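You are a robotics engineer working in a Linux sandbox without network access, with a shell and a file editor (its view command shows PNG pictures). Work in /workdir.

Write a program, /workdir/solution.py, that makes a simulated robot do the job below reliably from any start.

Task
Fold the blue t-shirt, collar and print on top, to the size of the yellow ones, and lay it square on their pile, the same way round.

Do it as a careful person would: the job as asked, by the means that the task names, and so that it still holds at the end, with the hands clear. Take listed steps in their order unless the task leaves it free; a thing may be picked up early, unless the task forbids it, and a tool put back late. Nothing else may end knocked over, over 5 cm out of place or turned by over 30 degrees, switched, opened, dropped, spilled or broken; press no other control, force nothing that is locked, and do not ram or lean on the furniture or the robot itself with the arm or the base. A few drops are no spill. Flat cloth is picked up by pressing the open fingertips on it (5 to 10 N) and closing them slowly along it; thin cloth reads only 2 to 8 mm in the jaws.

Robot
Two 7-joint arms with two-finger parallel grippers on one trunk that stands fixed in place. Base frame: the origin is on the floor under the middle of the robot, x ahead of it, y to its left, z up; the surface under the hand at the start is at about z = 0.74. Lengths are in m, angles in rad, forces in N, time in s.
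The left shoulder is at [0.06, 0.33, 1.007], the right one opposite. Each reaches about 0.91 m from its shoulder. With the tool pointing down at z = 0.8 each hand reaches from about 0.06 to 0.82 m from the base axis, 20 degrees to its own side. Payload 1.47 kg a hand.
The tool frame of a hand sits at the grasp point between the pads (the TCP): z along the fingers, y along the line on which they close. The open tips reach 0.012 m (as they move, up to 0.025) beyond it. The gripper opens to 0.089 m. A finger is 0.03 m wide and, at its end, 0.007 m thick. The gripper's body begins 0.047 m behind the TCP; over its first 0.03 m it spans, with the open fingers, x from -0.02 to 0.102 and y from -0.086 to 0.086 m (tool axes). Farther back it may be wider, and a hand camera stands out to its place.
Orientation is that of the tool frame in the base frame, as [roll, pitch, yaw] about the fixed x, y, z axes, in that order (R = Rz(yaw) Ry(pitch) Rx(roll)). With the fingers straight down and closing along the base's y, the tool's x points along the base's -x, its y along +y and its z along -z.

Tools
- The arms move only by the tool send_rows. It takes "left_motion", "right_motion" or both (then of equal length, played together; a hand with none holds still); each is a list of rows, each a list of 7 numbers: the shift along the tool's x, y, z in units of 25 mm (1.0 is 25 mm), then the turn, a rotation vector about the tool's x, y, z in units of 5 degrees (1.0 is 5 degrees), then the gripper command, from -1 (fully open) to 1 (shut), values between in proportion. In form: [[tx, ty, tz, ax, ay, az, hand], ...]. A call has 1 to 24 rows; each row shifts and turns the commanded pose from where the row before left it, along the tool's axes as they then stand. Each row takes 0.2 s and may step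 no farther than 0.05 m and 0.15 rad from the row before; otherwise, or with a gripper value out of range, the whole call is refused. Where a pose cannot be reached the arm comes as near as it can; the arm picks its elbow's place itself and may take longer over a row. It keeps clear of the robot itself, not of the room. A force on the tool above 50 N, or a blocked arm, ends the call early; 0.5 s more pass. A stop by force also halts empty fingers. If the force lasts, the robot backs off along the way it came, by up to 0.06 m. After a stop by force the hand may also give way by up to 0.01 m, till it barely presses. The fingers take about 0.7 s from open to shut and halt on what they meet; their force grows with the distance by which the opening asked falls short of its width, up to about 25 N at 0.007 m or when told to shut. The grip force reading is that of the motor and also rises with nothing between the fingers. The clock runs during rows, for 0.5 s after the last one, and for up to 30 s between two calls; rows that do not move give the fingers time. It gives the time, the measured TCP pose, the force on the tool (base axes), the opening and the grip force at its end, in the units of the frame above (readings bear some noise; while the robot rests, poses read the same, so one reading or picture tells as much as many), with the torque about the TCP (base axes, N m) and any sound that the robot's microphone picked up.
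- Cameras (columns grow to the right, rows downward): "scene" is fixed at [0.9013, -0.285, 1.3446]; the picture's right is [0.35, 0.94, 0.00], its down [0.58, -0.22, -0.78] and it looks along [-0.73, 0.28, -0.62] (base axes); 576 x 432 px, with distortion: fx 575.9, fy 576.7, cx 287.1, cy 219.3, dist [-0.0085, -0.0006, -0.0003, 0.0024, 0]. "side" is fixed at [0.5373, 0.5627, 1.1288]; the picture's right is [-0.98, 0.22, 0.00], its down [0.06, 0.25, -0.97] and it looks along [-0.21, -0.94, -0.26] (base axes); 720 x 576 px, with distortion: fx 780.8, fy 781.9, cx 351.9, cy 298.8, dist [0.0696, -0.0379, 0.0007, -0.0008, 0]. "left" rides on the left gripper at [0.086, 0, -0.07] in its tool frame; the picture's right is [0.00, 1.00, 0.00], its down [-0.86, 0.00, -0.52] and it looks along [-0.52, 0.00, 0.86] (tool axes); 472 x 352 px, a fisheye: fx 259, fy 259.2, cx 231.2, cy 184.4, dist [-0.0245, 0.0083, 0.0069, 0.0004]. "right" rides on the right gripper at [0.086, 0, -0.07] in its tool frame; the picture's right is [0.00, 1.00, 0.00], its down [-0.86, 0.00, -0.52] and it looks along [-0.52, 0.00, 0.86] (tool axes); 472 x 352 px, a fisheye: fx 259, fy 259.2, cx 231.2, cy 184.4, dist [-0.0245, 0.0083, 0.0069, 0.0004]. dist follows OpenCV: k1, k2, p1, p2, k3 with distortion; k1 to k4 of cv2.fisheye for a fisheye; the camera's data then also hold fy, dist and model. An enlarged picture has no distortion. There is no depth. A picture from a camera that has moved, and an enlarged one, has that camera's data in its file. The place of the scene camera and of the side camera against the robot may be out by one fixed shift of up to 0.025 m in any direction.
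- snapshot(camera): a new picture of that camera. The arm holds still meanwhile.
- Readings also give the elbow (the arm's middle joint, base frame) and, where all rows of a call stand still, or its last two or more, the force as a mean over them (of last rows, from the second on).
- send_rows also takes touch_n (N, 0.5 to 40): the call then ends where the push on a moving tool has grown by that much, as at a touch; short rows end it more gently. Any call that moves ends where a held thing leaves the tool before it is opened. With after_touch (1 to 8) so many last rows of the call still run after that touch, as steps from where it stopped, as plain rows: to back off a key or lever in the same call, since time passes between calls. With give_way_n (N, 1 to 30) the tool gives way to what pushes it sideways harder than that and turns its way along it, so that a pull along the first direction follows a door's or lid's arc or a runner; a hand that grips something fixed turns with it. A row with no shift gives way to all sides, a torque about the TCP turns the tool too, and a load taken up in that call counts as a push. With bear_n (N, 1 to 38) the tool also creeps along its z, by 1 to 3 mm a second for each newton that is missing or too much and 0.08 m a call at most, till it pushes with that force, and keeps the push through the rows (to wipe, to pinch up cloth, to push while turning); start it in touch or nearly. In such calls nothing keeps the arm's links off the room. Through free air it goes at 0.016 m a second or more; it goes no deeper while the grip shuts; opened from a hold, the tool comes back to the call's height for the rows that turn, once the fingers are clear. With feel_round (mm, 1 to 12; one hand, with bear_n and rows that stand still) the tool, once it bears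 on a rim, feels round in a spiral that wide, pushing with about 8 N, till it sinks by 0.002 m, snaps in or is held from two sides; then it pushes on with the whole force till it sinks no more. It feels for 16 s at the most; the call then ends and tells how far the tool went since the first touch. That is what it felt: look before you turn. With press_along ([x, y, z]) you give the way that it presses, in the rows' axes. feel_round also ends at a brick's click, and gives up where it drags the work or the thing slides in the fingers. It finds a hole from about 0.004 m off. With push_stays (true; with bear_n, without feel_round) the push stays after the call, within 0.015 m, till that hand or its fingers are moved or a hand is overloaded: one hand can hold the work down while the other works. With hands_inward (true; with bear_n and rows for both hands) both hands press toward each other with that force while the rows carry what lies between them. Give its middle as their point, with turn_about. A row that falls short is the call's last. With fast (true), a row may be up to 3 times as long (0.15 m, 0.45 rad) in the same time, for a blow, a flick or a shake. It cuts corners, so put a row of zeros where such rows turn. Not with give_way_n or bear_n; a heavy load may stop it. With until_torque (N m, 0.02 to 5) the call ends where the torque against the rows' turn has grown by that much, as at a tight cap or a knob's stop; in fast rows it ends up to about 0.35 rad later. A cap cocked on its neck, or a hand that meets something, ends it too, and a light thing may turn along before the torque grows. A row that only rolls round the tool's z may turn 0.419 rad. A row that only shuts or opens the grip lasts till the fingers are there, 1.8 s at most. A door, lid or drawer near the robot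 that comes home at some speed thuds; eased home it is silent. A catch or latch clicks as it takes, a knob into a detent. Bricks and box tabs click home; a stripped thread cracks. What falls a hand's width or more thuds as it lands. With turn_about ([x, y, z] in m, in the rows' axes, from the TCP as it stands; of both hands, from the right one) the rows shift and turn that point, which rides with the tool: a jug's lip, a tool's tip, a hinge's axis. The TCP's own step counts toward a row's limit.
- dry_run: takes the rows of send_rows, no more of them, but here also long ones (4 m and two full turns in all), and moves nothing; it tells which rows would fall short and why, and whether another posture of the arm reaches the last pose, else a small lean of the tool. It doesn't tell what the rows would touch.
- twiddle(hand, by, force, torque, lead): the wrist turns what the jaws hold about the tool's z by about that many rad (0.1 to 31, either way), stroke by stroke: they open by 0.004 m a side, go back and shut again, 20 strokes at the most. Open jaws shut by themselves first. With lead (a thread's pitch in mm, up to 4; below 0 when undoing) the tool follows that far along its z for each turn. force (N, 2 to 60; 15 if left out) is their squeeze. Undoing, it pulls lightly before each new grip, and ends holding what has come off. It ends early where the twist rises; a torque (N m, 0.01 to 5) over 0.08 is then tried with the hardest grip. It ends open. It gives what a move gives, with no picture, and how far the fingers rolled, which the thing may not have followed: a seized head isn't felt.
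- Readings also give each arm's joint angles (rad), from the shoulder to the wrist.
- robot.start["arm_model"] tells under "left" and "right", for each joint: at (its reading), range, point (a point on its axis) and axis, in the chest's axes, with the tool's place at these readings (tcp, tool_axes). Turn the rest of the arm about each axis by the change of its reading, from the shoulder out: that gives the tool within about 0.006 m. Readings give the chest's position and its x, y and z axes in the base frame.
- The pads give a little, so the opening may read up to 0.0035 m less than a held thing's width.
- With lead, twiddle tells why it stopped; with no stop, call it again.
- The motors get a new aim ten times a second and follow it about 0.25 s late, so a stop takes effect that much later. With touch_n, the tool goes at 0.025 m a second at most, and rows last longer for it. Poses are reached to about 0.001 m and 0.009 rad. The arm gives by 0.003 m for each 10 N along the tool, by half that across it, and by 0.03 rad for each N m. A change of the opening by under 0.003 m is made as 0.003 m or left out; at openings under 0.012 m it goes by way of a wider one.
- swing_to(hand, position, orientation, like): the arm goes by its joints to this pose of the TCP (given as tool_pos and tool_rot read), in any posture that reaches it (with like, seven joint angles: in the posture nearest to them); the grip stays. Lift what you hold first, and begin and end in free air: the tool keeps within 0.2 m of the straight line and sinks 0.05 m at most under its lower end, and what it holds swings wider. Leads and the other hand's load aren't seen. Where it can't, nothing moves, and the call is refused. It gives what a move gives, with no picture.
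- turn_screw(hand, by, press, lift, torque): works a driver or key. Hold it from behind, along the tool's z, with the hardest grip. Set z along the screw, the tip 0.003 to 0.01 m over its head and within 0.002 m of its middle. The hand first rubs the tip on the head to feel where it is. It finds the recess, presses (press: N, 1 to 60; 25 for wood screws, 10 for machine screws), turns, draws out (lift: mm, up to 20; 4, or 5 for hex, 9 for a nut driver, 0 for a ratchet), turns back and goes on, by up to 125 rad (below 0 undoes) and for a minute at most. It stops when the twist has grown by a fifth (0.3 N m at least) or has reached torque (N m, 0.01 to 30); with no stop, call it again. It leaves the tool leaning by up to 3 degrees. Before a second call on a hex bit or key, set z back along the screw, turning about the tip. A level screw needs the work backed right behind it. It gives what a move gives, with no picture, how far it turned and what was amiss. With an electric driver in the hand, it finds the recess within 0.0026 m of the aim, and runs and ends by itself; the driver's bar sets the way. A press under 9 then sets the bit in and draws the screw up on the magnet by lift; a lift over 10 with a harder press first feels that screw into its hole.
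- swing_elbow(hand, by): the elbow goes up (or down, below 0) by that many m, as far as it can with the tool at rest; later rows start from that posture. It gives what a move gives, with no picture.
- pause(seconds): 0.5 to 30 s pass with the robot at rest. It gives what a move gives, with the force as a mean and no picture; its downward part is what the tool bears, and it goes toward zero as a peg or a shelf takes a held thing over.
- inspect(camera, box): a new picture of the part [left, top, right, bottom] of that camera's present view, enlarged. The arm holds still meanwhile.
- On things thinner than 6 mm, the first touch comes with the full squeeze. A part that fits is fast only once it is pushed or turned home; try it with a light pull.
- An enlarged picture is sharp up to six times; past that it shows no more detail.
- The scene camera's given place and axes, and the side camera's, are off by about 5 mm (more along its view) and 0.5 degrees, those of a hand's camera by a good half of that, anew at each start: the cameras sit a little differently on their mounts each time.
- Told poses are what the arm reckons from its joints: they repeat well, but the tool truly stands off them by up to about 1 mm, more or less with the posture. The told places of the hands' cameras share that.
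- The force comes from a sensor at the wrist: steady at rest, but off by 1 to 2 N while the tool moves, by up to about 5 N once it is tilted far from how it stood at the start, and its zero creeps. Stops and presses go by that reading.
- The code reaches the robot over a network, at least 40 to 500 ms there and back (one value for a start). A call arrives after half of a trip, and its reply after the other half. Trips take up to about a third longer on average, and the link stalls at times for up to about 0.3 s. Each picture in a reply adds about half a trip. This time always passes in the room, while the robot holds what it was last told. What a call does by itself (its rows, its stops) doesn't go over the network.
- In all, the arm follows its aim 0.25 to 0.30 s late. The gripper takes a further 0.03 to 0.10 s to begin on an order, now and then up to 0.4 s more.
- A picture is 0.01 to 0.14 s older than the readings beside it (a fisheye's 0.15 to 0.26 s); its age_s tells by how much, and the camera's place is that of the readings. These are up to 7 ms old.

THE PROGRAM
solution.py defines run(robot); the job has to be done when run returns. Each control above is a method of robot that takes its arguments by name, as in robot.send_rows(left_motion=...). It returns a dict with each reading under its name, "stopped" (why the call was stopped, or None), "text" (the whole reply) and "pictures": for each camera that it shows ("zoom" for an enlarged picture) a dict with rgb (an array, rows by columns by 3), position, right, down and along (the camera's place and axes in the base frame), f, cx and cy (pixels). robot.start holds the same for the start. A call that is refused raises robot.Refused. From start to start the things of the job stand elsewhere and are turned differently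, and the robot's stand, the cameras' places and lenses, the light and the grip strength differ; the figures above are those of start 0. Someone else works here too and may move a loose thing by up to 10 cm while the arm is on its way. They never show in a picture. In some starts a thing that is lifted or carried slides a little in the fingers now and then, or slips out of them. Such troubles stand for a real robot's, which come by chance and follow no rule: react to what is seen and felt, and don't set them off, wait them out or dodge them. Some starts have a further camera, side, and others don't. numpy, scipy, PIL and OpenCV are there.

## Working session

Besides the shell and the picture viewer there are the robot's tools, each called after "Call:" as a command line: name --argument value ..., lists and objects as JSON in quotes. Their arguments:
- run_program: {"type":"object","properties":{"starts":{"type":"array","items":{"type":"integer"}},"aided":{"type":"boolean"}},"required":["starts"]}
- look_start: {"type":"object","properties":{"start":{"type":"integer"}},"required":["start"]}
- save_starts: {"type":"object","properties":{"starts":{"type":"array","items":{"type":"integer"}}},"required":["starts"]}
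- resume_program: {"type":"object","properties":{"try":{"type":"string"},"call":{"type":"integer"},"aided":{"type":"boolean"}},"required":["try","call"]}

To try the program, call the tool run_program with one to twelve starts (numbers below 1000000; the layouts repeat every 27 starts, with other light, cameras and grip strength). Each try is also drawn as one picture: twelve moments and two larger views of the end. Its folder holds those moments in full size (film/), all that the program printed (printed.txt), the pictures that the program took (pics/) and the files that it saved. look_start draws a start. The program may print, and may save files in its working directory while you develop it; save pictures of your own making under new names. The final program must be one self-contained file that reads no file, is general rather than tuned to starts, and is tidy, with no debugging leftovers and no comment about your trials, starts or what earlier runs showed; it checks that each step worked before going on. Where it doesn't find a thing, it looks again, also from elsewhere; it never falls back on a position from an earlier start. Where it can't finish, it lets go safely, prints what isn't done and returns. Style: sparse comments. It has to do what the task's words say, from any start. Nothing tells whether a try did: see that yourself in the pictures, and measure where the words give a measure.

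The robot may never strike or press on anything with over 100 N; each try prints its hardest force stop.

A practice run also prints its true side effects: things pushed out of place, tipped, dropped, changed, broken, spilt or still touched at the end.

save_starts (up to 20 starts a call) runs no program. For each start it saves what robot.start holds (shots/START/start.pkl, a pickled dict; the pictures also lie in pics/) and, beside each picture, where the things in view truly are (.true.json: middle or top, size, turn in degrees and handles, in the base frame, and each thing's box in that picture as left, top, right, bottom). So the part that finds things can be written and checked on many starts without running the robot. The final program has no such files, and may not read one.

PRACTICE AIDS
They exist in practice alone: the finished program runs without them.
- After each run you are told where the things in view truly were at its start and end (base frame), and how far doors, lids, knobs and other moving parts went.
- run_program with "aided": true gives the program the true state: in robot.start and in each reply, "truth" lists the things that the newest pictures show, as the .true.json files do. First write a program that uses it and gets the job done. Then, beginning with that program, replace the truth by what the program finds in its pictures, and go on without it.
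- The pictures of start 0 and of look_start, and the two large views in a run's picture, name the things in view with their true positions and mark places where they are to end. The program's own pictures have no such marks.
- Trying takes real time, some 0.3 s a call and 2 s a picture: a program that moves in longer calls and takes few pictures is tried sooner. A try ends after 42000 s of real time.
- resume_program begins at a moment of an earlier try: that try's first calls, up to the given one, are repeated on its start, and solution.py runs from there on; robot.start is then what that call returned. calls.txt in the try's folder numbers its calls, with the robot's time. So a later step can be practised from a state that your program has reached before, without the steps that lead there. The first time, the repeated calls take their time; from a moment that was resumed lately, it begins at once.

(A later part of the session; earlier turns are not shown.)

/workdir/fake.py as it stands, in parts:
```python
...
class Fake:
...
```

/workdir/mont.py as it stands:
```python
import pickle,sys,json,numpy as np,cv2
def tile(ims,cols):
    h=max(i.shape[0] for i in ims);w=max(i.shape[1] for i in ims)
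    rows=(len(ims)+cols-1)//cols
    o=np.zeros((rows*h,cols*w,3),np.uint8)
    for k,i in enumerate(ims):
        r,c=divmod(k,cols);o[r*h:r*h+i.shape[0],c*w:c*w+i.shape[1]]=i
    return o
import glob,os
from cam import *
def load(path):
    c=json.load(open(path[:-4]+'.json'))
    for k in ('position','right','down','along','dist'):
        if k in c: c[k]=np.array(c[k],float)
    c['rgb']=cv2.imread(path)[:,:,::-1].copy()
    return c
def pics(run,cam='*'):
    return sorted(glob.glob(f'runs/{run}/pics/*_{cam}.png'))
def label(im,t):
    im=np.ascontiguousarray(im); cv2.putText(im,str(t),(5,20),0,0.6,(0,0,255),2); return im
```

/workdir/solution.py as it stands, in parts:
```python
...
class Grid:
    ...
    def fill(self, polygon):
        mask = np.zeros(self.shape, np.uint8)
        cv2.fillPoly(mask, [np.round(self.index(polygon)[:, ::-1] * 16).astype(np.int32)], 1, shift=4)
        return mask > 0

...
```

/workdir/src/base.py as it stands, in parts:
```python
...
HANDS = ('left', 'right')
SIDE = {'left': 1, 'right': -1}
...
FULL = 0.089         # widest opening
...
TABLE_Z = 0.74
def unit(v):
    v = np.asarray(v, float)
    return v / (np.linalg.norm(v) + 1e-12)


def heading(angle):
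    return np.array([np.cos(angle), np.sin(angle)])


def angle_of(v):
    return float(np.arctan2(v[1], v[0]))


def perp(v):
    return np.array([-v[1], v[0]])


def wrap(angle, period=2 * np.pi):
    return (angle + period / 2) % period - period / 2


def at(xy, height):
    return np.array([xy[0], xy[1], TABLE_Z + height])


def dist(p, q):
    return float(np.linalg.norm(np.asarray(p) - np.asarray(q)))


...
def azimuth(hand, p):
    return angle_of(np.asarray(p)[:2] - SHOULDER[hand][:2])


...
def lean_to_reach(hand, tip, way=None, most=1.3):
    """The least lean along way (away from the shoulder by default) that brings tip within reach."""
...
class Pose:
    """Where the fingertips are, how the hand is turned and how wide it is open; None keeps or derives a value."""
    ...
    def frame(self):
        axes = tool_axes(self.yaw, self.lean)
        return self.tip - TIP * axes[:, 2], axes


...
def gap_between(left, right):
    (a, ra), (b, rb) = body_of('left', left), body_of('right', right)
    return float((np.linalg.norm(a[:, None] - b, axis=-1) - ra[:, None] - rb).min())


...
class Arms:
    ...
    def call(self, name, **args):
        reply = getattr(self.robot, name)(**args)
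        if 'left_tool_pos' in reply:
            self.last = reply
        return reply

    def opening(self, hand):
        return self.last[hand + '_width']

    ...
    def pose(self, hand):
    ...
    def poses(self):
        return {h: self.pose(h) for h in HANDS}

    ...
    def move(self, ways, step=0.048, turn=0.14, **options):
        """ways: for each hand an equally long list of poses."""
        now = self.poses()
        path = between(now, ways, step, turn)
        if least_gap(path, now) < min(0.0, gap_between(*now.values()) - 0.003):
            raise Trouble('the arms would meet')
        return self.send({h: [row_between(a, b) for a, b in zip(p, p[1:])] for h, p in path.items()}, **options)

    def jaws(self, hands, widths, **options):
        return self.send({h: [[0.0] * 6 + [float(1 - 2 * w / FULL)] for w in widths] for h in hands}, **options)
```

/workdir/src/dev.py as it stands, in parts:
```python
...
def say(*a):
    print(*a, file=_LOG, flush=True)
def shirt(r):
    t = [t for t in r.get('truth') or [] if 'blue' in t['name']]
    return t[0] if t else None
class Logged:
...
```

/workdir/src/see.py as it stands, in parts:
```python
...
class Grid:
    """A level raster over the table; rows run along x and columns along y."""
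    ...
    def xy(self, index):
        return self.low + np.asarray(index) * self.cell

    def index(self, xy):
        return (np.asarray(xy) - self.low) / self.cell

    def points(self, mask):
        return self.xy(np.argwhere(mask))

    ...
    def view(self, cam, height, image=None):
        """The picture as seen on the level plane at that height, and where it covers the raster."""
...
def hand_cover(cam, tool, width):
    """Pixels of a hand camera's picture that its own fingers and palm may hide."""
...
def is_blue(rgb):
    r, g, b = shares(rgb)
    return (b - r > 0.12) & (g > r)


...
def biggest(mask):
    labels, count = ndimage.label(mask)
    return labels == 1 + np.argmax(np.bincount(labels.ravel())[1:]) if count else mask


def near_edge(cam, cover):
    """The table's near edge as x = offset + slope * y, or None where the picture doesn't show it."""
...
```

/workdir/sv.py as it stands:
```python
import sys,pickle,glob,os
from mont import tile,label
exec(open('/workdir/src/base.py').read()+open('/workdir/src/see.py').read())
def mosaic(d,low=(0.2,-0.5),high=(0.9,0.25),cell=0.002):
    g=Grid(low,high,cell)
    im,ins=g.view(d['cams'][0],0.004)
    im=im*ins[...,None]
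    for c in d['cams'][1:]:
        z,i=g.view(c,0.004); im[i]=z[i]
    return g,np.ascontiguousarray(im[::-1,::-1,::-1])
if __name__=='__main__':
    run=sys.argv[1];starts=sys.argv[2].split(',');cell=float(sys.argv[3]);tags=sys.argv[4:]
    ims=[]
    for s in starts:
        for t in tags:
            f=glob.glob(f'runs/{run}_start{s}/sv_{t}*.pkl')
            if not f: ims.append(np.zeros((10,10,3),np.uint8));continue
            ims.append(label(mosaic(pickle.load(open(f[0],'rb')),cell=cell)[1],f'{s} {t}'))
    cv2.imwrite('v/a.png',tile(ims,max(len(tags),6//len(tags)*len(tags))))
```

View /workdir/v/a.png

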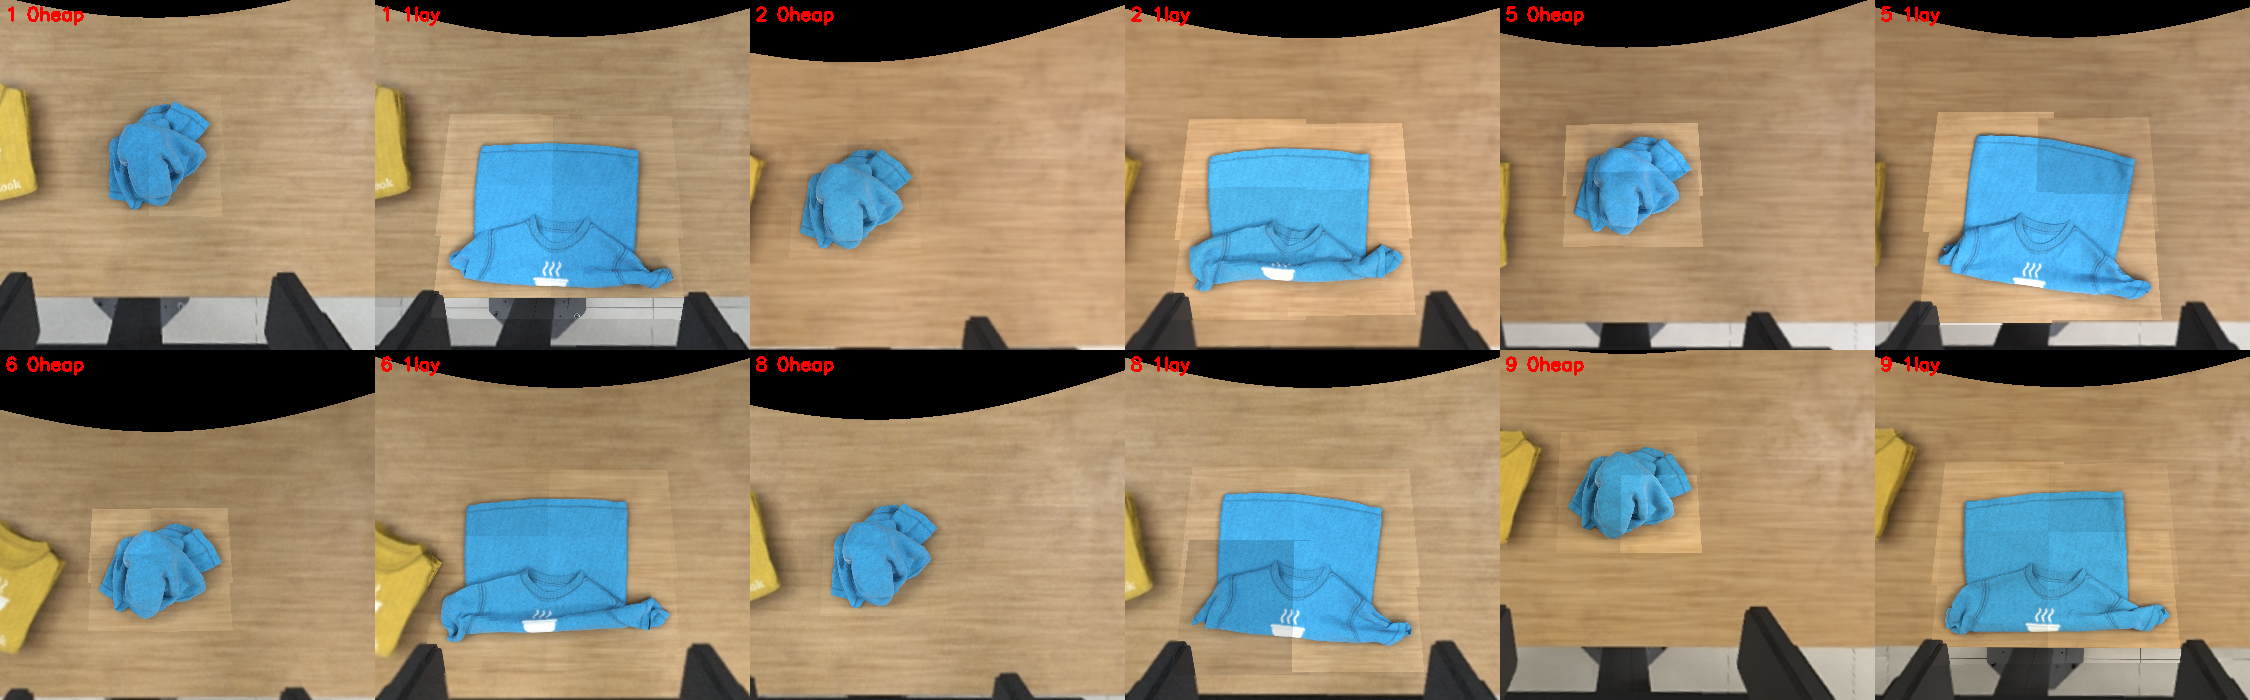

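View /workdir/start0/pics/000_scene.png

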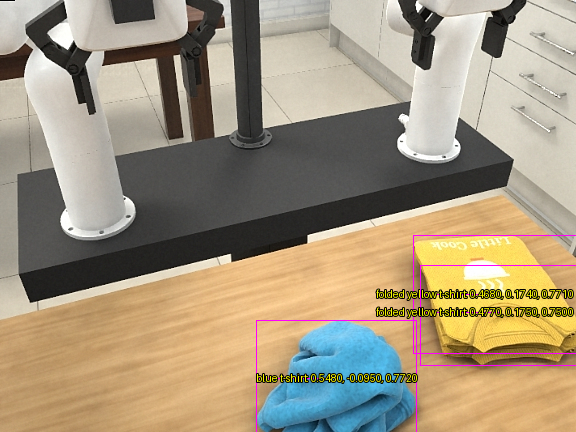

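```bash
cd /workdir && python3 -c "
import json,numpy as np,glob
for n in range(27):
    T={}
    for f in glob.glob(f'shots/{n}/pics/*.true.json'):
        for t in json.load(open(f))['things']:
            T[(t['name'],round(t['centre'][2],2) if 'yellow' in t['name'] else 0)]=t
    b=[t for k,t in T.items() if 'blue' in k[0]][0]
    y=sorted([t for k,t in T.items() if 'yellow' in k[0]],key=lambda t:-t['centre'][2])
    print(n,b['centre'][:2],'pile',y[0]['centre'][:2] if y else None,round(y[0]['yaw']+90) if y else None, y[0]['size'] if y else None)
"; sed -n 1,12p runs/005_start1/log.txt | cut -c1-250; ls runs/005_start1
```

```text
0 [0.548, -0.095] pile [0.468, 0.174] -16 [0.189, 0.229, 0.021]
1 [0.587, -0.058] pile [0.61, 0.265] 10 [0.189, 0.229, 0.021]
2 [0.501, 0.045] pile [0.508, 0.323] -14 [0.189, 0.229, 0.021]
3 [0.47, -0.143] pile [0.552, 0.112] 2 [0.189, 0.229, 0.021]
4 [0.515, -0.133] pile [0.558, 0.152] 2 [0.189, 0.229, 0.021]
5 [0.529, -0.01] pile [0.476, 0.31] 2 [0.189, 0.229, 0.021]
6 [0.46, -0.067] pile [0.428, 0.229] -24 [0.189, 0.229, 0.021]
7 [0.678, -0.233] pile [0.61, 0.046] -16 [0.189, 0.229, 0.021]
8 [0.483, -0.006] pile [0.496, 0.293] 18 [0.189, 0.229, 0.021]
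9 [0.617, -0.005] pile [0.639, 0.275] -17 [0.189, 0.229, 0.021]
10 [0.574, -0.045] pile [0.558, 0.194] -19 [0.189, 0.229, 0.021]
11 [0.492, -0.186] pile [0.371, 0.033] 1 [0.189, 0.229, 0.021]
12 [0.527, -0.113] pile [0.453, 0.194] -21 [0.189, 0.229, 0.021]
13 [0.573, -0.076] pile [0.509, 0.165] 2 [0.189, 0.229, 0.021]
14 [0.494, -0.03] pile [0.494, 0.244] 16 [0.189, 0.229, 0.021]
15 [0.542, -0.26] pile [0.423, -0.033] 11 [0.189, 0.229, 0.021]
16 [0.556, -0.053] pile [0.568, 0.178] 10 [0.189, 0.229, 0.021]
17 [0.538, -0.051] pile [0.518, 0.192] 21 [0.189, 0.229, 0.021]
18 [0.501, -0.103] pile [0.527, 0.181] -14 [0.189, 0.229, 0.021]
19 [0.42, 0.319] pile [0.36, 0.548] 9 [0.189, 0.229, 0.021]
20 [0.644, 0.162] pile [0.632, 0.395] -10 [0.189, 0.229, 0.021]
21 [0.528, 0.14] pile [0.56, 0.383] -11 [0.189, 0.229, 0.021]
22 [0.437, 0.064] pile [0.548, 0.327] 4 [0.189, 0.229, 0.021]
23 [0.533, 0.027] pile [0.496, 0.275] 26 [0.189, 0.229, 0.021]
24 [0.631, -0.028] pile [0.467, 0.254] 2 [0.189, 0.229, 0.021]
25 [0.604, -0.038] pile [0.625, 0.233] -23 [0.189, 0.229, 0.021]
26 [0.654, -0.04] pile [0.644, 0.185] -28 [0.189, 0.229, 0.021]
variant 0
  1 send_[24] t=5.5 real=3 L 0.334 0.408 1.171 w0.0888 F[0.0, -0.1, 0.2] | R 0.525 -0.063 1.178 w0.0888 F[-0.3, 0.3, -0.2] 
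  2 send_[1] t=6.5 real=1 L 0.330 0.420 1.176 w0.0888 F[-0.2, 0.0, 0.3] | R 0.529 -0.058 1.184 w0.0888 F[-0.1, 0.1, -0.1] 
SURVEY 0heap {'name': 'blue t-shirt', 'centre': [0.587, -0.058, 0.772], 'corners': [[0.48, -0.021, 0.744], [0.65, -0.169, 0.748], [0.691, -0.089, 0.742], [0.503, 0.031, 0.743]], 'top_z': 0.851, 'own_corners': [[0.509, -0.073, 0.741], [0.58, -0.055, 0
{'left': (array([0.52885694, 0.0037211 ]), 2.3263526055252353), 'right': (array([ 0.64336945, -0.14073581]), -4.114311151012982)}
  8 send_[15] t=13.2 real=21 L 0.529 0.005 0.772 w0.0397 F[-0.2, -0.5, 1.2] | R 0.643 -0.139 0.773 w0.0400 F[-0.4, -0.1, 0.0] 
  9 send_[6] t=20.7 real=174 L 0.530 0.004 0.771 w0.0067 F[-0.6, -0.4, 6.7] | R 0.645 -0.138 0.768 w0.0065 F[0.5, 1.3, 6.5] 
 10 send_[13] t=25.4 real=86 L 0.612 0.054 1.218 w0.0049 F[-1.0, -1.4, 0.4] | R 0.615 -0.310 1.219 w0.0059 F[0.1, 0.4, -0.4] 
 11 send_[21] t=27.7 real=38 L 0.612 0.078 1.219 w0.0049 F[-0.9, -3.9, 0.4] | R 0.615 -0.333 1.219 w0.0059 F[-0.2, 3.2, -0.5] ["stopped in row 8 (right hand): the force on the tool changed by as much as was asked; the commanded pose now lies on the r
span 0.40100751512426785
 14 send_[22] t=33.7 real=98 L 0.359 0.074 0.779 w0.0043 F[0.5, -2.8, 1.2] | R 0.357 -0.330 0.777 w0.0049 F[0.0, 2.4, 0.5] 
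 15 send_[6] t=35.9 real=25 L 0.359 0.075 0.928 w0.0405 F[0.2, -0.3, 0.4] | R 0.358 -0.330 0.927 w0.0400 F[-0.3, -0.1, -0.1] 
calls.txt
film
film.png
log.txt
pics
printed.txt
solution.py
sv_0heap.pkl
sv_1lay.pkl
sv_2side.pkl
sv_3near.pkl
sv_4far.pkl
sv_5half.pkl
```

```bash
cd /workdir && cat > src/e4.py <<'EOF'

D = np.radians
HEAPS = {1:(0.587,-0.058),2:(0.501,0.045),5:(0.529,-0.01),6:(0.46,-0.067),8:(0.483,-0.006),9:(0.617,-0.005),14:(0.494,-0.03),22:(0.437,0.064),23:(0.533,0.027),24:(0.631,-0.028),12:(0.527,-0.113),21:(0.528,0.14)}
PILES = {1:(0.61,0.265,10),2:(0.508,0.323,-14),5:(0.476,0.31,2),6:(0.428,0.229,-24),8:(0.496,0.293,18),9:(0.639,0.275,-17),14:(0.494,0.244,16),22:(0.548,0.327,4),23:(0.496,0.275,26),24:(0.467,0.254,2),12:(0.453,0.194,-21),21:(0.56,0.383,-11)}
VAR = {1:(0,2,'one'),2:(1,2,'one'),5:(2,2,'one'),8:(0,1,'one'),9:(1,1,'one'),21:(2,1,'one'),22:(2,2,'lean'),6:(0,2,'two'),23:(1,2,'two'),14:(2,0,'direct'),24:(0,0,'direct'),12:(1,0,'direct')}
HOME = {h: np.array([0.33, 0.47 * SIDE[h], 1.15]) for h in HANDS}
GRID = Grid((0.15, -0.6), (1.0, 0.7), 0.002)

def survey(a, xy, tag, hand='right'):
    other = 'left' if hand == 'right' else 'right'
    up = {h: [Pose(a.pose(h).tip + [0, 0, max(0, 0.9 - a.pose(h).tip[2])], None, a.pose(h).lean)] for h in HANDS}
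    up[other] += [Pose(HOME[other], None, None, FULL)] * 2
    up[hand] += [Pose(a.pose(hand).tip * [1, 1, 0] + [0, 0, 1.1]), Pose([xy[0] - 0.05, xy[1], 1.16], D(180) * SIDE[hand], (0.3, 0), FULL)]
    a.move(up)
    a.call('pause', seconds=0.5)
    r = a.call('snapshot', camera=hand)
    cam = r['pictures'][hand]
    m = biggest(is_blue(cam['rgb']))
    v, u = np.nonzero(m)
    cams = [cam]
    u0, u1, v0, v1 = max(u.min() - 8, 0), min(u.max() + 8, 471), max(v.min() - 8, 0), min(v.max() + 8, 351)
    um, vm = (u0 + u1) // 2, (v0 + v1) // 2
    for box in ([u0, v0, um + 8, vm + 8], [um - 8, v0, u1, vm + 8], [u0, vm - 8, um + 8, v1], [um - 8, vm - 8, u1, v1]):
        cams.append(a.call('inspect', camera=hand, box=[int(k) for k in box])['pictures']['zoom'])
    t = shirt(r)
    say('SURVEY', tag, t)
    pickle.dump(dict(cams=cams, truth=r.get('truth'), tool=a.pose(hand).frame()), open('sv_%s.pkl' % tag, 'wb'))
    rgb, inside = GRID.view(cam, 0.004)
    return t, GRID.points(biggest(is_blue(rgb) & inside)), cam

def shots(a):
    for cam in ('scene', 'side'):
        if cam in a.robot.start['pictures']:
            a.call('snapshot', camera=cam)

def pick_yaw(h, xy, closing, prefer):
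    ys = [closing - np.pi / 2 + k * np.pi for k in range(-4, 5)]
    ys = [y for y in ys if D(15) < SIDE[h] * (y - azimuth(h, xy)) < D(315)]
    return min(ys, key=lambda y: abs(wrap(y + np.pi - prefer)))

def pinch(a, G, width=0.04, press=7, height=0.004, apart=0.0):
    now = a.poses()
    lean = {h: lean_to_reach(h, at(G[h][0], 0.0), None, 0.7) + apart * unit(np.mean([g[0] for g in G.values()], 0) - G[h][0]) for h in G}
    out = {h: np.array([0, 0.12 * SIDE[h]]) * (len(G) - 1) for h in G}
    ways = {h: [Pose(HOME[h])] * 3 for h in HANDS}
    for h in G:
        ways[h] = [Pose(at(G[h][0] + out[h], 0.25), G[h][1], None, width), Pose(at(G[h][0], 0.08), G[h][1], lean[h], width), Pose(at(G[h][0], height + 0.004 + 0.015 * np.sin(np.linalg.norm(lean[h]))), None, lean[h])]
    if len(G) == 1:
        o = [h for h in HANDS if h not in G][0]
        if dist(now[o].tip, HOME[o]) > 0.05:
            a.move({o: [Pose(now[o].tip * [1, 1, 0] + [0, 0, max(now[o].tip[2], 0.95)]), Pose(HOME[o])]})
        del ways[o]
    a.move(ways)
    a.jaws(list(G), [width, width, width, width * 0.5, 0], bear_n=press)
    say('PINCH', G, [a.opening(h) for h in G], 'gap', gap_between(*a.poses().values()), [a.last[h + '_elbow'] for h in HANDS])

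def stretch(a, most=0.62, force=3.5):
    p = {h: a.pose(h).tip for h in HANDS}
    mid, u = (p['left'] + p['right']) / 2, unit(p['left'] - p['right'])
    n = min(most, dist(p['left'], p['right']) + 0.2)
    a.move({h: [Pose(mid + SIDE[h] * u * n / 2)] for h in HANDS}, step=0.005, touch_n=force)
    return dist(a.pose('left').tip, a.pose('right').tip) - 0.006

def release(a, hands, width=0.04, sweep=(0, 0)):
    s = np.array([*sweep, 0.0])
    ways = {}
    for h in hands:
        p = a.pose(h)
        ways[h] = [Pose(p.tip + [0, 0, 0.002], None, p.lean, width * 0.6), Pose(p.tip + [0, 0, 0.004], None, p.lean, width), Pose(p.tip + s * 0.5 + [0, 0, 0.005], None, p.lean), Pose(p.tip + s + [0, 0, 0.008], None, p.lean), Pose(p.tip + s * 1.5 + [0, 0, 0.12], None, p.lean)]
    a.move(ways)

def arc(p, q, rise, end=0.02, n=6):
    return [at(p + (q - p) * (1 - np.cos(t)) / 2, 0.004 + rise * np.sin(t) + end * t / np.pi) for t in np.arange(1, n + 1) / n * np.pi]

def run(robot):
    try:
        body(Logged(robot))
    except Exception:
        say(traceback.format_exc()); print(traceback.format_exc()[-300:])

def body(robot):
    a = Arms(robot)
    tr = shirt(robot.start)
    c = np.array(tr['centre'])[:2]
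    n = min(HEAPS, key=lambda n: dist(c, HEAPS[n]))
    side, half, carry = VAR[n]
    pile, pu = np.array(PILES[n][:2]), heading(D(PILES[n][2]))
    _, _, cam = survey(a, c, '0heap')
    e = near_edge(cam, hand_cover(cam, a.pose('right').frame(), FULL))
    edge = e[0] if e else 0.2
    yc = min(-0.03, min((pile + s * 0.115 * pu + t * 0.095 * perp(pu))[1] for s in (-1, 1) for t in (-1, 1)) - 0.26)
    say('variant', n, VAR[n], 'edge', edge, 'yc', yc)
    oc = np.array(tr['own_corners'])[2:, :2]
    oc = oc[np.argsort(-oc[:, 1])]
    th = angle_of(oc[0] - oc[1]) - np.pi / 2
    G = {}
    for h, p in zip(HANDS, oc):
        d = unit(c - p)
        G[h] = (p + 0.008 * d, pick_yaw(h, p, angle_of(d) + np.pi / 2, angle_of(-d)))
    pinch(a, G, 0.04)
    yaw = {h: G[h][1] - th for h in HANDS}
    a.move({h: [Pose(at(G[h][0], 0.08)), Pose([0.55, yc + SIDE[h] * 0.15, 1.0], yaw[h]), Pose([0.68, yc + SIDE[h] * 0.18, 1.12])] for h in HANDS})
    w = stretch(a)
    x1 = max(0.36, edge + 0.08)
    a.move({h: [Pose([x, yc + SIDE[h] * w / 2, z]) for x, z in ((x1 + 0.35, 1.08), (x1 + 0.05, 0.78), (x1, 0.752))] for h in HANDS}, step=0.04)
    release(a, HANDS)
    t, pts, _ = survey(a, (x1 + 0.12, yc), '1lay')

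    oc = np.array(t['own_corners'])[:2, :2]
    oc = oc[np.argsort(-oc[:, 1])]
    v = unit(oc[0] - oc[1]); u = -perp(v)
    across = n in (1, 5, 9, 22, 23, 24)
    P = {h: p - (0.010 * u + 0.004 * SIDE[h] * v if across else 0.004 * u + 0.012 * SIDE[h] * v) for h, p in zip(HANDS, oc)}
    G = {h: (P[h], pick_yaw(h, P[h], angle_of(v if across else u), 0.0 if across else -SIDE[h] * np.pi / 2)) for h in HANDS}
    pinch(a, G, 0.03)
    th = angle_of(u)
    x1 = max(0.73, edge + 0.47)
    x0 = x1 - 0.45
    a.move({h: [Pose(at(P[h] - 0.02 * u, 0.12)), Pose([0.48, yc + SIDE[h] * 0.135, 1.1], G[h][1] - th), Pose([0.40, yc + SIDE[h] * 0.135, 1.22])] for h in HANDS})
    w = stretch(a, force=2.5)
    say('span', w, 'across', across)
    a.move({h: [Pose([x0, yc + SIDE[h] * w / 2, 1.19])] for h in HANDS}, step=0.025)
    shots(a)
    a.move({h: [Pose([x, yc + SIDE[h] * w / 2, z]) for x, z in ((x1 - 0.05, 0.78), (x1, 0.752))] for h in HANDS}, step=0.04)
    release(a, HANDS, 0.035)
    t, pts, _ = survey(a, (x1 - 0.2, yc), '2flat')

    oc = np.array(t['own_corners'])[:2, :2]
    oc = oc[np.argsort(-oc[:, 1])]
    o = oc.mean(0)
    u = unit(o - t['neck'][:2]); v = perp(u)
    width, inset, tilt, sweep = ((0.03, 0.0, 0.0, 0.03), (0.024, 0.004, 0.6, 0.0), (0.04, 0.008, 0.6, 0.0))[side]
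    for h in ('right', 'left'):
        s = SIDE[h]
        top = pts[(pts - o) @ u < -0.17]
        k = (top - o) @ v * s
        cuff = top[k > k.max() - 0.012].mean(0)
        cuff = cuff + (k.max() - (cuff - o) @ v * s) * v * s
        for name, p in (('cuff', cuff - 0.004 * s * v), ('hem', oc[HANDS.index(h)] - 0.02 * u)):
            p = p - inset * s * v
            q = p - 2 * ((p - o) @ v - s * 0.089) * v + s * v * 0.01
            pinch(a, {h: (p, pick_yaw(h, p, angle_of(v), s * np.pi / 2 if tilt == 0 else -s * np.pi / 2))}, width)
            pts3 = arc(p, q, 0.36 * dist(p, q), 0.012)
            a.move({h: [Pose(r, None, lean_to_reach(h, r) * [1, 0] + s * v * tilt * min(1, (i + 1) / 5) if tilt else None) for i, r in enumerate(pts3)]}, step=0.03)
            release(a, [h], max(width, 0.03), -s * v * (sweep or 0.015))
        if h == 'right':
            survey(a, (x1 - 0.2, yc), '3side')
    t, pts, _ = survey(a, (x1 - 0.2, yc), '4sides')

    uu, vv = (pts - o) @ u, (pts - o) @ v
    mid = (np.percentile(vv, 1) + np.percentile(vv, 99)) / 2
    end = lambda y, f: o + y * v + f(uu[np.abs(vv - y) < 0.012]) * u
    if half == 1:
        P = {'left': end(mid, np.min) + 0.008 * u}
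    else:
        P = {h: end(mid + SIDE[h] * 0.066, np.min) + 0.010 * u for h in HANDS}
    G = {h: (P[h], pick_yaw(h, P[h], angle_of(u), SIDE[h] * np.pi / 2)) for h in P}
    pinch(a, G, 0.04, height=0.012, apart=0.15 * (len(P) - 1))
    lean = {h: a.pose(h).lean * [0, 1] for h in P}
    L = -uu.min()
    turn = wrap(angle_of(pu) - angle_of(u))
    def both(h, xy, z, a_):
        d = P[h] - np.mean(list(P.values()), 0)
        p = at(xy + heading(angle_of(d) + a_) * np.linalg.norm(d), z)
        l = lean_to_reach(h, p)
        return Pose(p, G[h][1] + a_, l + (unit(xy - p[:2]) * max(0, 0.15 - l @ unit(xy - p[:2])) if len(P) > 1 else 0))
    m = np.mean(list(P.values()), 0)
    if carry == 'direct':
        far, near = pile + 0.115 * pu, pile - 0.115 * pu
        way = [(m, 0.05, 0), (m + 0.1 * u, 0.25, 0), (m + 0.2 * u, 0.47, 0), (far - 0.02 * pu, 0.47, turn), (far + 0.01 * pu, 0.40, turn)]
        a.move({h: [both(h, *w) for w in way] for h in P}, step=0.035)
        shots(a)
        way = [(near + 0.005 * pu, 0.045 + L - 0.245, turn)]
        a.move({h: [both(h, *w) for w in way] for h in P}, step=0.03)
        shots(a)
        way = [(pile, 0.045 + 0.14, turn), (far - 0.05 * pu, 0.11, turn), (far - 0.02 * pu, 0.07, turn)]
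        a.move({h: [both(h, *w) for w in way] for h in P}, step=0.03)
        release(a, list(P), 0.04)
    else:
        run_ = L - 0.02
        a.move({h: [both(h, r[:2], r[2] - TABLE_Z, 0) for r in arc(m, m + u * run_, 0.40 * run_, 0.022, 8)] for h in P}, step=0.035)
        release(a, list(P), 0.04)
        t, pts, _ = survey(a, o - 0.1 * u, '5half')
        uu, vv = (pts - o) @ u, (pts - o) @ v
        mid = (np.percentile(vv, 1) + np.percentile(vv, 99)) / 2
        if carry == 'two':
            P = {h: end(mid + SIDE[h] * 0.066, np.min) + 0.012 * u for h in HANDS}
        else:
            P = {'left': end(mid, np.min) + 0.012 * u}
        G = {h: (P[h], pick_yaw(h, P[h], angle_of(u), SIDE[h] * np.pi / 2)) for h in P}
        pinch(a, G, 0.055, height=0.025, apart=0.15 * (len(P) - 1))
        m = np.mean(list(P.values()), 0)
        far, near = pile + 0.115 * pu, pile - 0.115 * pu
        way = [(m, 0.04, 0), (m + 0.05 * u, 0.15, 0), (m + 0.12 * u, 0.29, 0), (far + 0.02 * pu, 0.29, turn), (far + 0.03 * pu, 0.23, turn)]
        a.move({h: [both(h, *w) for w in way] for h in P}, step=0.03)
        shots(a)
        ways = {h: [both(h, *w) for w in [(pile - 0.03 * pu, 0.12, turn), (near + 0.022 * pu, 0.052, turn)]] for h in P}
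        if carry == 'lean':
            for w, l in zip(ways['left'], (0.5, 0.7)):
                w.lean = pu * l
        a.move(ways, step=0.025)
        shots(a)
        release(a, list(P), 0.055, -0.02 * pu if carry == 'lean' else (0, 0))
    survey(a, pile, '6pile', 'left')
    shots(a)
EOF
cat src/base.py src/see.py src/dev.py src/e4.py > solution.py && for n in 1 2 6 8 14 22 12 21 23 24 9 5; do python3 fake.py $n 2>&1 | tail -4; grep -c . /tmp/f/log.txt; done
```

```text
  File "<string>", line 397, in pinch
  File "<string>", line 195, in move
Trouble: the arms would meet

21
  File "<string>", line 397, in pinch
  File "<string>", line 195, in move
Trouble: the arms would meet

21
  File "<string>", line 397, in pinch
  File "<string>", line 195, in move
Trouble: the arms would meet

21
  File "<string>", line 397, in pinch
  File "<string>", line 195, in move
Trouble: the arms would meet

21
  File "<string>", line 397, in pinch
  File "<string>", line 195, in move
Trouble: the arms would meet

22
  File "<string>", line 397, in pinch
  File "<string>", line 195, in move
Trouble: the arms would meet

21
  File "<string>", line 397, in pinch
  File "<string>", line 195, in move
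Trouble: the arms would meet

21
  File "<string>", line 397, in pinch
  File "<string>", line 195, in move
Trouble: the arms would meet

22
  File "<string>", line 397, in pinch
  File "<string>", line 195, in move
Trouble: the arms would meet

22
  File "<string>", line 397, in pinch
  File "<string>", line 195, in move
Trouble: the arms would meet

21
  File "<string>", line 397, in pinch
  File "<string>", line 195, in move
Trouble: the arms would meet

22
  File "<string>", line 397, in pinch
  File "<string>", line 195, in move
Trouble: the arms would meet

21
```

```bash
cd /workdir && cat > fake4.py <<'EOF'
from fake import *
os.makedirs('/tmp/f',exist_ok=True);os.chdir('/tmp/f')
g={};exec(open('/workdir/solution.py').read(),g)
old=g['survey']
def sv(a,xy,tag,hand='right'):
    t,pts,cam=old(a,xy,tag,hand)
    x,y=xy
    G=g['GRID']
    rect=lambda x0,x1,w:G.points(G.fill(np.array([[x0,y-w],[x1,y-w],[x1,y+w],[x0,y+w]])))
    if tag=='1lay': t=dict(own_corners=[[x+.13,y+.155,0],[x+.13,y-.155,0]])
    if tag in('2flat','4sides'):
        t=dict(own_corners=[[x+.2,y+.155,0],[x+.2,y-.155,0]],neck=[x-.19,y,0])
        pts=np.vstack([rect(x-.21,x+.2,.155),rect(x-.12,x-.08,.21)]) if tag=='2flat' else rect(x-.21,x+.2,.092)
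    if tag=='5half': pts=rect(x-.11,x+.1,.092)
    return t,pts,cam
g['survey']=sv
g['run'](Fake(int(sys.argv[1])))
EOF
for n in 1 2 6 8 14 22 12 21 23 24 9 5; do python3 fake4.py $n 2>&1 | tail -5; grep -c . /tmp/f/log.txt; grep -o 'gap [-0-9.]\{5\}' /tmp/f/log.txt | tr '\n' ' '; done
```

```text
77
gap 0.036 gap 0.177 gap 0.420 gap 0.494 gap 0.364 gap 0.425 gap 0.011 gap 0.327 77
gap 0.036 gap 0.058 gap 0.402 gap 0.456 gap 0.376 gap 0.429 gap 0.011 gap 0.326 77
gap 0.035 gap 0.057 gap 0.424 gap 0.490 gap 0.343 gap 0.400 gap 0.011 gap 0.071 78
gap 0.036 gap 0.057 gap 0.410 gap 0.467 gap 0.366 gap 0.421 gap 0.267 gap 0.317 69
gap 0.035 gap 0.057 gap 0.425 gap 0.497 gap 0.352 gap 0.412 gap 0.011 77
gap 0.035 gap 0.177 gap 0.397 gap 0.449 gap 0.380 gap 0.432 gap 0.011 gap 0.332 68
gap 0.036 gap 0.058 gap 0.431 gap 0.499 gap 0.331 gap 0.389 gap 0.011 79
gap 0.036 gap 0.058 gap 0.396 gap 0.447 gap 0.382 gap 0.433 gap 0.298 gap 0.334 78
gap 0.035 gap 0.177 gap 0.414 gap 0.475 gap 0.357 gap 0.410 gap 0.011 gap 0.071 68
gap 0.035 gap 0.177 gap 0.419 gap 0.492 gap 0.365 gap 0.425 gap 0.011 79
gap 0.068 gap 0.177 gap 0.420 gap 0.492 gap 0.362 gap 0.424 gap 0.267 gap 0.326 77
gap 0.036 gap 0.177 gap 0.399 gap 0.452 gap 0.377 gap 0.430 gap 0.011 gap 0.328 
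```

Call:
run_program --starts '[1,2,5,6,8,9,12,14,21,22,23,24]' --aided true

```text
start 1: the program ran to its end; ended at 213 s after 101 calls; force stops 0; side effects: none; picture: runs/006_start1/film.png
truly, at the start (base frame, m): blue t-shirt middle [0.587, -0.058, 0.772], its own corners (two of the hem, then the upper outer ends) [[0.509, -0.073, 0.741], [0.58, -0.055, 0.741], [0.649, -0.149, 0.741], [0.522, 0.011, 0.741]], the middle of its top edge [0.673, -0.07, 0.745], 21% lying open; folded yellow t-shirt middle [0.61, 0.265, 0.771], turned -80.0 degrees; folded yellow t-shirt middle [0.621, 0.277, 0.75], turned -83.0 degrees
truly, at the end (base frame, m): blue t-shirt middle [0.557, -0.12, 0.748], its own corners (two of the hem, then the upper outer ends) [[0.777, -0.03, 0.747], [0.743, -0.271, 0.742], [0.497, -0.149, 0.754], [0.49, -0.125, 0.763]], the middle of its top edge [0.359, -0.123, 0.742], 56% lying open; folded yellow t-shirt middle [0.61, 0.265, 0.771], turned -80.0 degrees; folded yellow t-shirt middle [0.621, 0.277, 0.75], turned -83.0 degrees

start 2: the program ran to its end; ended at 214 s after 103 calls; force stops 0; side effects: none; picture: runs/006_start2/film.png
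truly, at the start (base frame, m): blue t-shirt middle [0.501, 0.045, 0.772], its own corners (two of the hem, then the upper outer ends) [[0.422, 0.044, 0.741], [0.495, 0.049, 0.741], [0.546, -0.056, 0.741], [0.45, 0.125, 0.741]], the middle of its top edge [0.584, 0.019, 0.745], 21% lying open; folded yellow t-shirt middle [0.508, 0.323, 0.771], turned -104.0 degrees; folded yellow t-shirt middle [0.517, 0.323, 0.75], turned -106.0 degrees
truly, at the end (base frame, m): blue t-shirt middle [0.612, -0.125, 0.748], its own corners (two of the hem, then the upper outer ends) [[0.849, -0.026, 0.742], [0.812, -0.243, 0.742], [0.529, -0.199, 0.755], [0.561, -0.026, 0.758]], the middle of its top edge [0.415, -0.109, 0.742], 63% lying open; folded yellow t-shirt middle [0.508, 0.323, 0.771], turned -104.0 degrees; folded yellow t-shirt middle [0.517, 0.323, 0.75], turned -106.0 degrees

start 5: the program ran to its end; ended at 210 s after 101 calls; force stops 0; side effects: none; picture: runs/006_start5/film.png
truly, at the start (base frame, m): blue t-shirt middle [0.529, -0.01, 0.772], its own corners (two of the hem, then the upper outer ends) [[0.45, -0.004, 0.741], [0.523, -0.005, 0.741], [0.565, -0.115, 0.741], [0.486, 0.074, 0.741]], the middle of its top edge [0.609, -0.044, 0.745], 20% lying open; folded yellow t-shirt middle [0.476, 0.31, 0.771], turned -88.0 degrees; folded yellow t-shirt middle [0.487, 0.315, 0.75], turned -90.0 degrees
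truly, at the end (base frame, m): blue t-shirt middle [0.519, -0.062, 0.748], its own corners (two of the hem, then the upper outer ends) [[0.742, 0.003, 0.749], [0.725, -0.167, 0.751], [0.458, -0.108, 0.754], [0.456, -0.049, 0.763]], the middle of its top edge [0.323, -0.051, 0.742], 53% lying open; folded yellow t-shirt middle [0.476, 0.31, 0.771], turned -88.0 degrees; folded yellow t-shirt middle [0.487, 0.315, 0.75], turned -90.0 degrees

start 6: the program ran to its end; ended at 214 s after 103 calls; force stops 0; side effects: none; picture: runs/006_start6/film.png
truly, at the start (base frame, m): blue t-shirt middle [0.46, -0.067, 0.772], its own corners (two of the hem, then the upper outer ends) [[0.383, -0.049, 0.741], [0.455, -0.062, 0.741], [0.481, -0.175, 0.741], [0.429, 0.022, 0.741]], the middle of its top edge [0.535, -0.112, 0.745], 21% lying open; folded yellow t-shirt middle [0.428, 0.229, 0.771], turned -114.0 degrees; folded yellow t-shirt middle [0.437, 0.234, 0.75], turned -117.0 degrees
truly, at the end (base frame, m): blue t-shirt middle [0.521, -0.169, 0.749], its own corners (two of the hem, then the upper outer ends) [[0.712, -0.032, 0.742], [0.693, -0.323, 0.747], [0.457, -0.2, 0.752], [0.456, -0.157, 0.768]], the middle of its top edge [0.328, -0.168, 0.742], 54% lying open; folded yellow t-shirt middle [0.428, 0.229, 0.771], turned -114.0 degrees; folded yellow t-shirt middle [0.437, 0.234, 0.75], turned -117.0 degrees

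start 8: the program ran to its end; ended at 233 s after 103 calls; force stops 0; side effects: none; picture: runs/006_start8/film.png
truly, at the start (base frame, m): blue t-shirt middle [0.483, -0.006, 0.772], its own corners (two of the hem, then the upper outer ends) [[0.405, -0.016, 0.741], [0.476, -0.003, 0.741], [0.539, -0.102, 0.741], [0.424, 0.067, 0.741]], the middle of its top edge [0.568, -0.024, 0.745], 20% lying open; folded yellow t-shirt middle [0.496, 0.293, 0.771], turned -72.0 degrees; folded yellow t-shirt middle [0.505, 0.304, 0.75], turned -74.0 degrees
truly, at the end (base frame, m): blue t-shirt middle [0.521, -0.1, 0.748], its own corners (two of the hem, then the upper outer ends) [[0.747, -0.026, 0.75], [0.692, -0.249, 0.741], [0.45, -0.143, 0.752], [0.447, -0.077, 0.758]], the middle of its top edge [0.328, -0.1, 0.742], 55% lying open; folded yellow t-shirt middle [0.496, 0.293, 0.771], turned -72.0 degrees; folded yellow t-shirt middle [0.505, 0.304, 0.75], turned -74.0 degrees

start 9: the program ran to its end; ended at 214 s after 103 calls; force stops 0; side effects: none; picture: runs/006_start9/film.png
truly, at the start (base frame, m): blue t-shirt middle [0.617, -0.005, 0.772], its own corners (two of the hem, then the upper outer ends) [[0.541, 0.019, 0.741], [0.612, 0.001, 0.741], [0.629, -0.115, 0.741], [0.593, 0.086, 0.741]], the middle of its top edge [0.688, -0.056, 0.745], 20% lying open; folded yellow t-shirt middle [0.639, 0.275, 0.771], turned -107.0 degrees; folded yellow t-shirt middle [0.648, 0.277, 0.75], turned -110.0 degrees
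truly, at the end (base frame, m): blue t-shirt middle [0.604, 0.098, 0.762], its own corners (two of the hem, then the upper outer ends) [[0.787, 0.053, 0.742], [0.658, -0.118, 0.744], [0.563, 0.157, 0.741], [0.5, 0.113, 0.755]], the middle of its top edge [0.547, 0.274, 0.786], 41% lying open; folded yellow t-shirt middle [0.639, 0.275, 0.771], turned -107.0 degrees; folded yellow t-shirt middle [0.648, 0.277, 0.75], turned -110.0 degrees

start 12: the program ran to its end; ended at 180 s after 91 calls; force stops 0; side effects: none; picture: runs/006_start12/film.png
truly, at the start (base frame, m): blue t-shirt middle [0.527, -0.113, 0.772], its own corners (two of the hem, then the upper outer ends) [[0.45, -0.094, 0.741], [0.521, -0.107, 0.741], [0.545, -0.222, 0.741], [0.497, -0.023, 0.741]], the middle of its top edge [0.6, -0.159, 0.745], 21% lying open; folded yellow t-shirt middle [0.453, 0.194, 0.771], turned -111.0 degrees; folded yellow t-shirt middle [0.463, 0.197, 0.75], turned -113.0 degrees
truly, at the end (base frame, m): blue t-shirt middle [0.526, -0.166, 0.745], its own corners (two of the hem, then the upper outer ends) [[0.737, -0.014, 0.742], [0.75, -0.276, 0.752], [0.469, -0.212, 0.762], [0.429, 0.023, 0.744]], the middle of its top edge [0.331, -0.199, 0.742], 78% lying open; folded yellow t-shirt middle [0.453, 0.194, 0.771], turned -111.0 degrees; folded yellow t-shirt middle [0.463, 0.197, 0.75], turned -113.0 degrees

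start 14: the program ran to its end; ended at 186 s after 92 calls; force stops 0; side effects: none; picture: runs/006_start14/film.png
truly, at the start (base frame, m): blue t-shirt middle [0.494, -0.03, 0.772], its own corners (two of the hem, then the upper outer ends) [[0.421, -0.061, 0.741], [0.486, -0.029, 0.741], [0.573, -0.106, 0.741], [0.416, 0.024, 0.741]], the middle of its top edge [0.58, -0.023, 0.745], 21% lying open; folded yellow t-shirt middle [0.494, 0.244, 0.771], turned -74.0 degrees; folded yellow t-shirt middle [0.503, 0.256, 0.75], turned -76.0 degrees
truly, at the end (base frame, m): blue t-shirt middle [0.469, 0.266, 0.79], its own corners (two of the hem, then the upper outer ends) [[0.597, 0.289, 0.788], [0.547, 0.135, 0.741], [0.574, 0.319, 0.796], [0.376, 0.344, 0.774]], the middle of its top edge [0.377, 0.328, 0.741], 33% lying open; folded yellow t-shirt middle [0.494, 0.244, 0.771], turned -74.0 degrees; folded yellow t-shirt middle [0.503, 0.256, 0.75], turned -76.0 degrees

start 21: the program ran to its end; ended at 217 s after 104 calls; force stops 0; side effects: none; picture: runs/006_start21/film.png
truly, at the start (base frame, m): blue t-shirt middle [0.528, 0.14, 0.772], its own corners (two of the hem, then the upper outer ends) [[0.452, 0.117, 0.741], [0.52, 0.142, 0.741], [0.599, 0.055, 0.741], [0.457, 0.202, 0.741]], the middle of its top edge [0.615, 0.137, 0.745], 21% lying open; folded yellow t-shirt middle [0.56, 0.383, 0.771], turned -101.0 degrees; folded yellow t-shirt middle [0.57, 0.381, 0.75], turned -103.0 degrees
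truly, at the end (base frame, m): blue t-shirt middle [0.524, -0.036, 0.748], its own corners (two of the hem, then the upper outer ends) [[0.706, 0.128, 0.743], [0.738, -0.108, 0.753], [0.454, -0.078, 0.754], [0.45, -0.017, 0.76]], the middle of its top edge [0.332, -0.051, 0.742], 55% lying open; folded yellow t-shirt middle [0.56, 0.383, 0.771], turned -101.0 degrees; folded yellow t-shirt middle [0.57, 0.381, 0.75], turned -103.0 degrees

start 22: the program ran to its end; ended at 186 s after 101 calls; force stops 0; side effects: none; picture: runs/006_start22/film.png
truly, at the start (base frame, m): blue t-shirt middle [0.437, 0.064, 0.772], its own corners (two of the hem, then the upper outer ends) [[0.359, 0.048, 0.741], [0.429, 0.066, 0.741], [0.5, -0.026, 0.741], [0.371, 0.132, 0.741]], the middle of its top edge [0.523, 0.054, 0.745], 21% lying open; folded yellow t-shirt middle [0.548, 0.327, 0.771], turned -86.0 degrees; folded yellow t-shirt middle [0.559, 0.333, 0.75], turned -89.0 degrees
truly, at the end (base frame, m): blue t-shirt middle [0.516, -0.059, 0.748], its own corners (two of the hem, then the upper outer ends) [[0.729, 0.033, 0.748], [0.735, -0.137, 0.75], [0.446, -0.111, 0.754], [0.446, -0.052, 0.762]], the middle of its top edge [0.321, -0.069, 0.742], 51% lying open; folded yellow t-shirt middle [0.548, 0.327, 0.771], turned -86.0 degrees; folded yellow t-shirt middle [0.559, 0.333, 0.75], turned -89.0 degrees

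start 23: the program ran to its end; ended at 187 s after 103 calls; force stops 0; side effects: none; picture: runs/006_start23/film.png
truly, at the start (base frame, m): blue t-shirt middle [0.533, 0.027, 0.772], its own corners (two of the hem, then the upper outer ends) [[0.462, -0.007, 0.741], [0.526, 0.028, 0.741], [0.616, -0.045, 0.741], [0.453, 0.077, 0.741]], the middle of its top edge [0.619, 0.038, 0.745], 21% lying open; folded yellow t-shirt middle [0.496, 0.275, 0.771], turned -64.0 degrees; folded yellow t-shirt middle [0.503, 0.28, 0.75], turned -66.0 degrees
truly, at the end (base frame, m): blue t-shirt middle [0.52, -0.116, 0.747], its own corners (two of the hem, then the upper outer ends) [[0.743, -0.029, 0.754], [0.739, -0.218, 0.749], [0.45, -0.129, 0.757], [0.451, -0.083, 0.753]], the middle of its top edge [0.322, -0.121, 0.742], 59% lying open; folded yellow t-shirt middle [0.496, 0.275, 0.771], turned -64.0 degrees; folded yellow t-shirt middle [0.503, 0.28, 0.75], turned -66.0 degrees

start 24: the program ran to its end; ended at 162 s after 90 calls; force stops 0; side effects: none; picture: runs/006_start24/film.png
truly, at the start (base frame, m): blue t-shirt middle [0.631, -0.028, 0.772], its own corners (two of the hem, then the upper outer ends) [[0.552, -0.02, 0.741], [0.625, -0.023, 0.741], [0.665, -0.133, 0.741], [0.589, 0.056, 0.741]], the middle of its top edge [0.711, -0.063, 0.745], 20% lying open; folded yellow t-shirt middle [0.467, 0.254, 0.771], turned -88.0 degrees; folded yellow t-shirt middle [0.477, 0.259, 0.75], turned -90.0 degrees
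truly, at the end (base frame, m): blue t-shirt middle [0.559, -0.117, 0.748], its own corners (two of the hem, then the upper outer ends) [[0.789, -0.023, 0.746], [0.764, -0.228, 0.757], [0.484, -0.154, 0.751], [0.49, -0.101, 0.762]], the middle of its top edge [0.365, -0.122, 0.742], 56% lying open; folded yellow t-shirt middle [0.467, 0.254, 0.771], turned -88.0 degrees; folded yellow t-shirt middle [0.477, 0.259, 0.75], turned -90.0 degrees
```

```bash
cd /workdir && sed -i 's/high=(0.9,0.25)/high=(0.95,0.2)/; s/low=(0.2,-0.5)/low=(0.25,-0.45)/' sv.py && python3 sv.py 006 1,2,5,6,8,9 0.002 2 3 4 && cp v/a.png v/b.png && python3 sv.py 006 12,14,21,22,23,24 0.002 2 3 4
```

```text
(no output)
```

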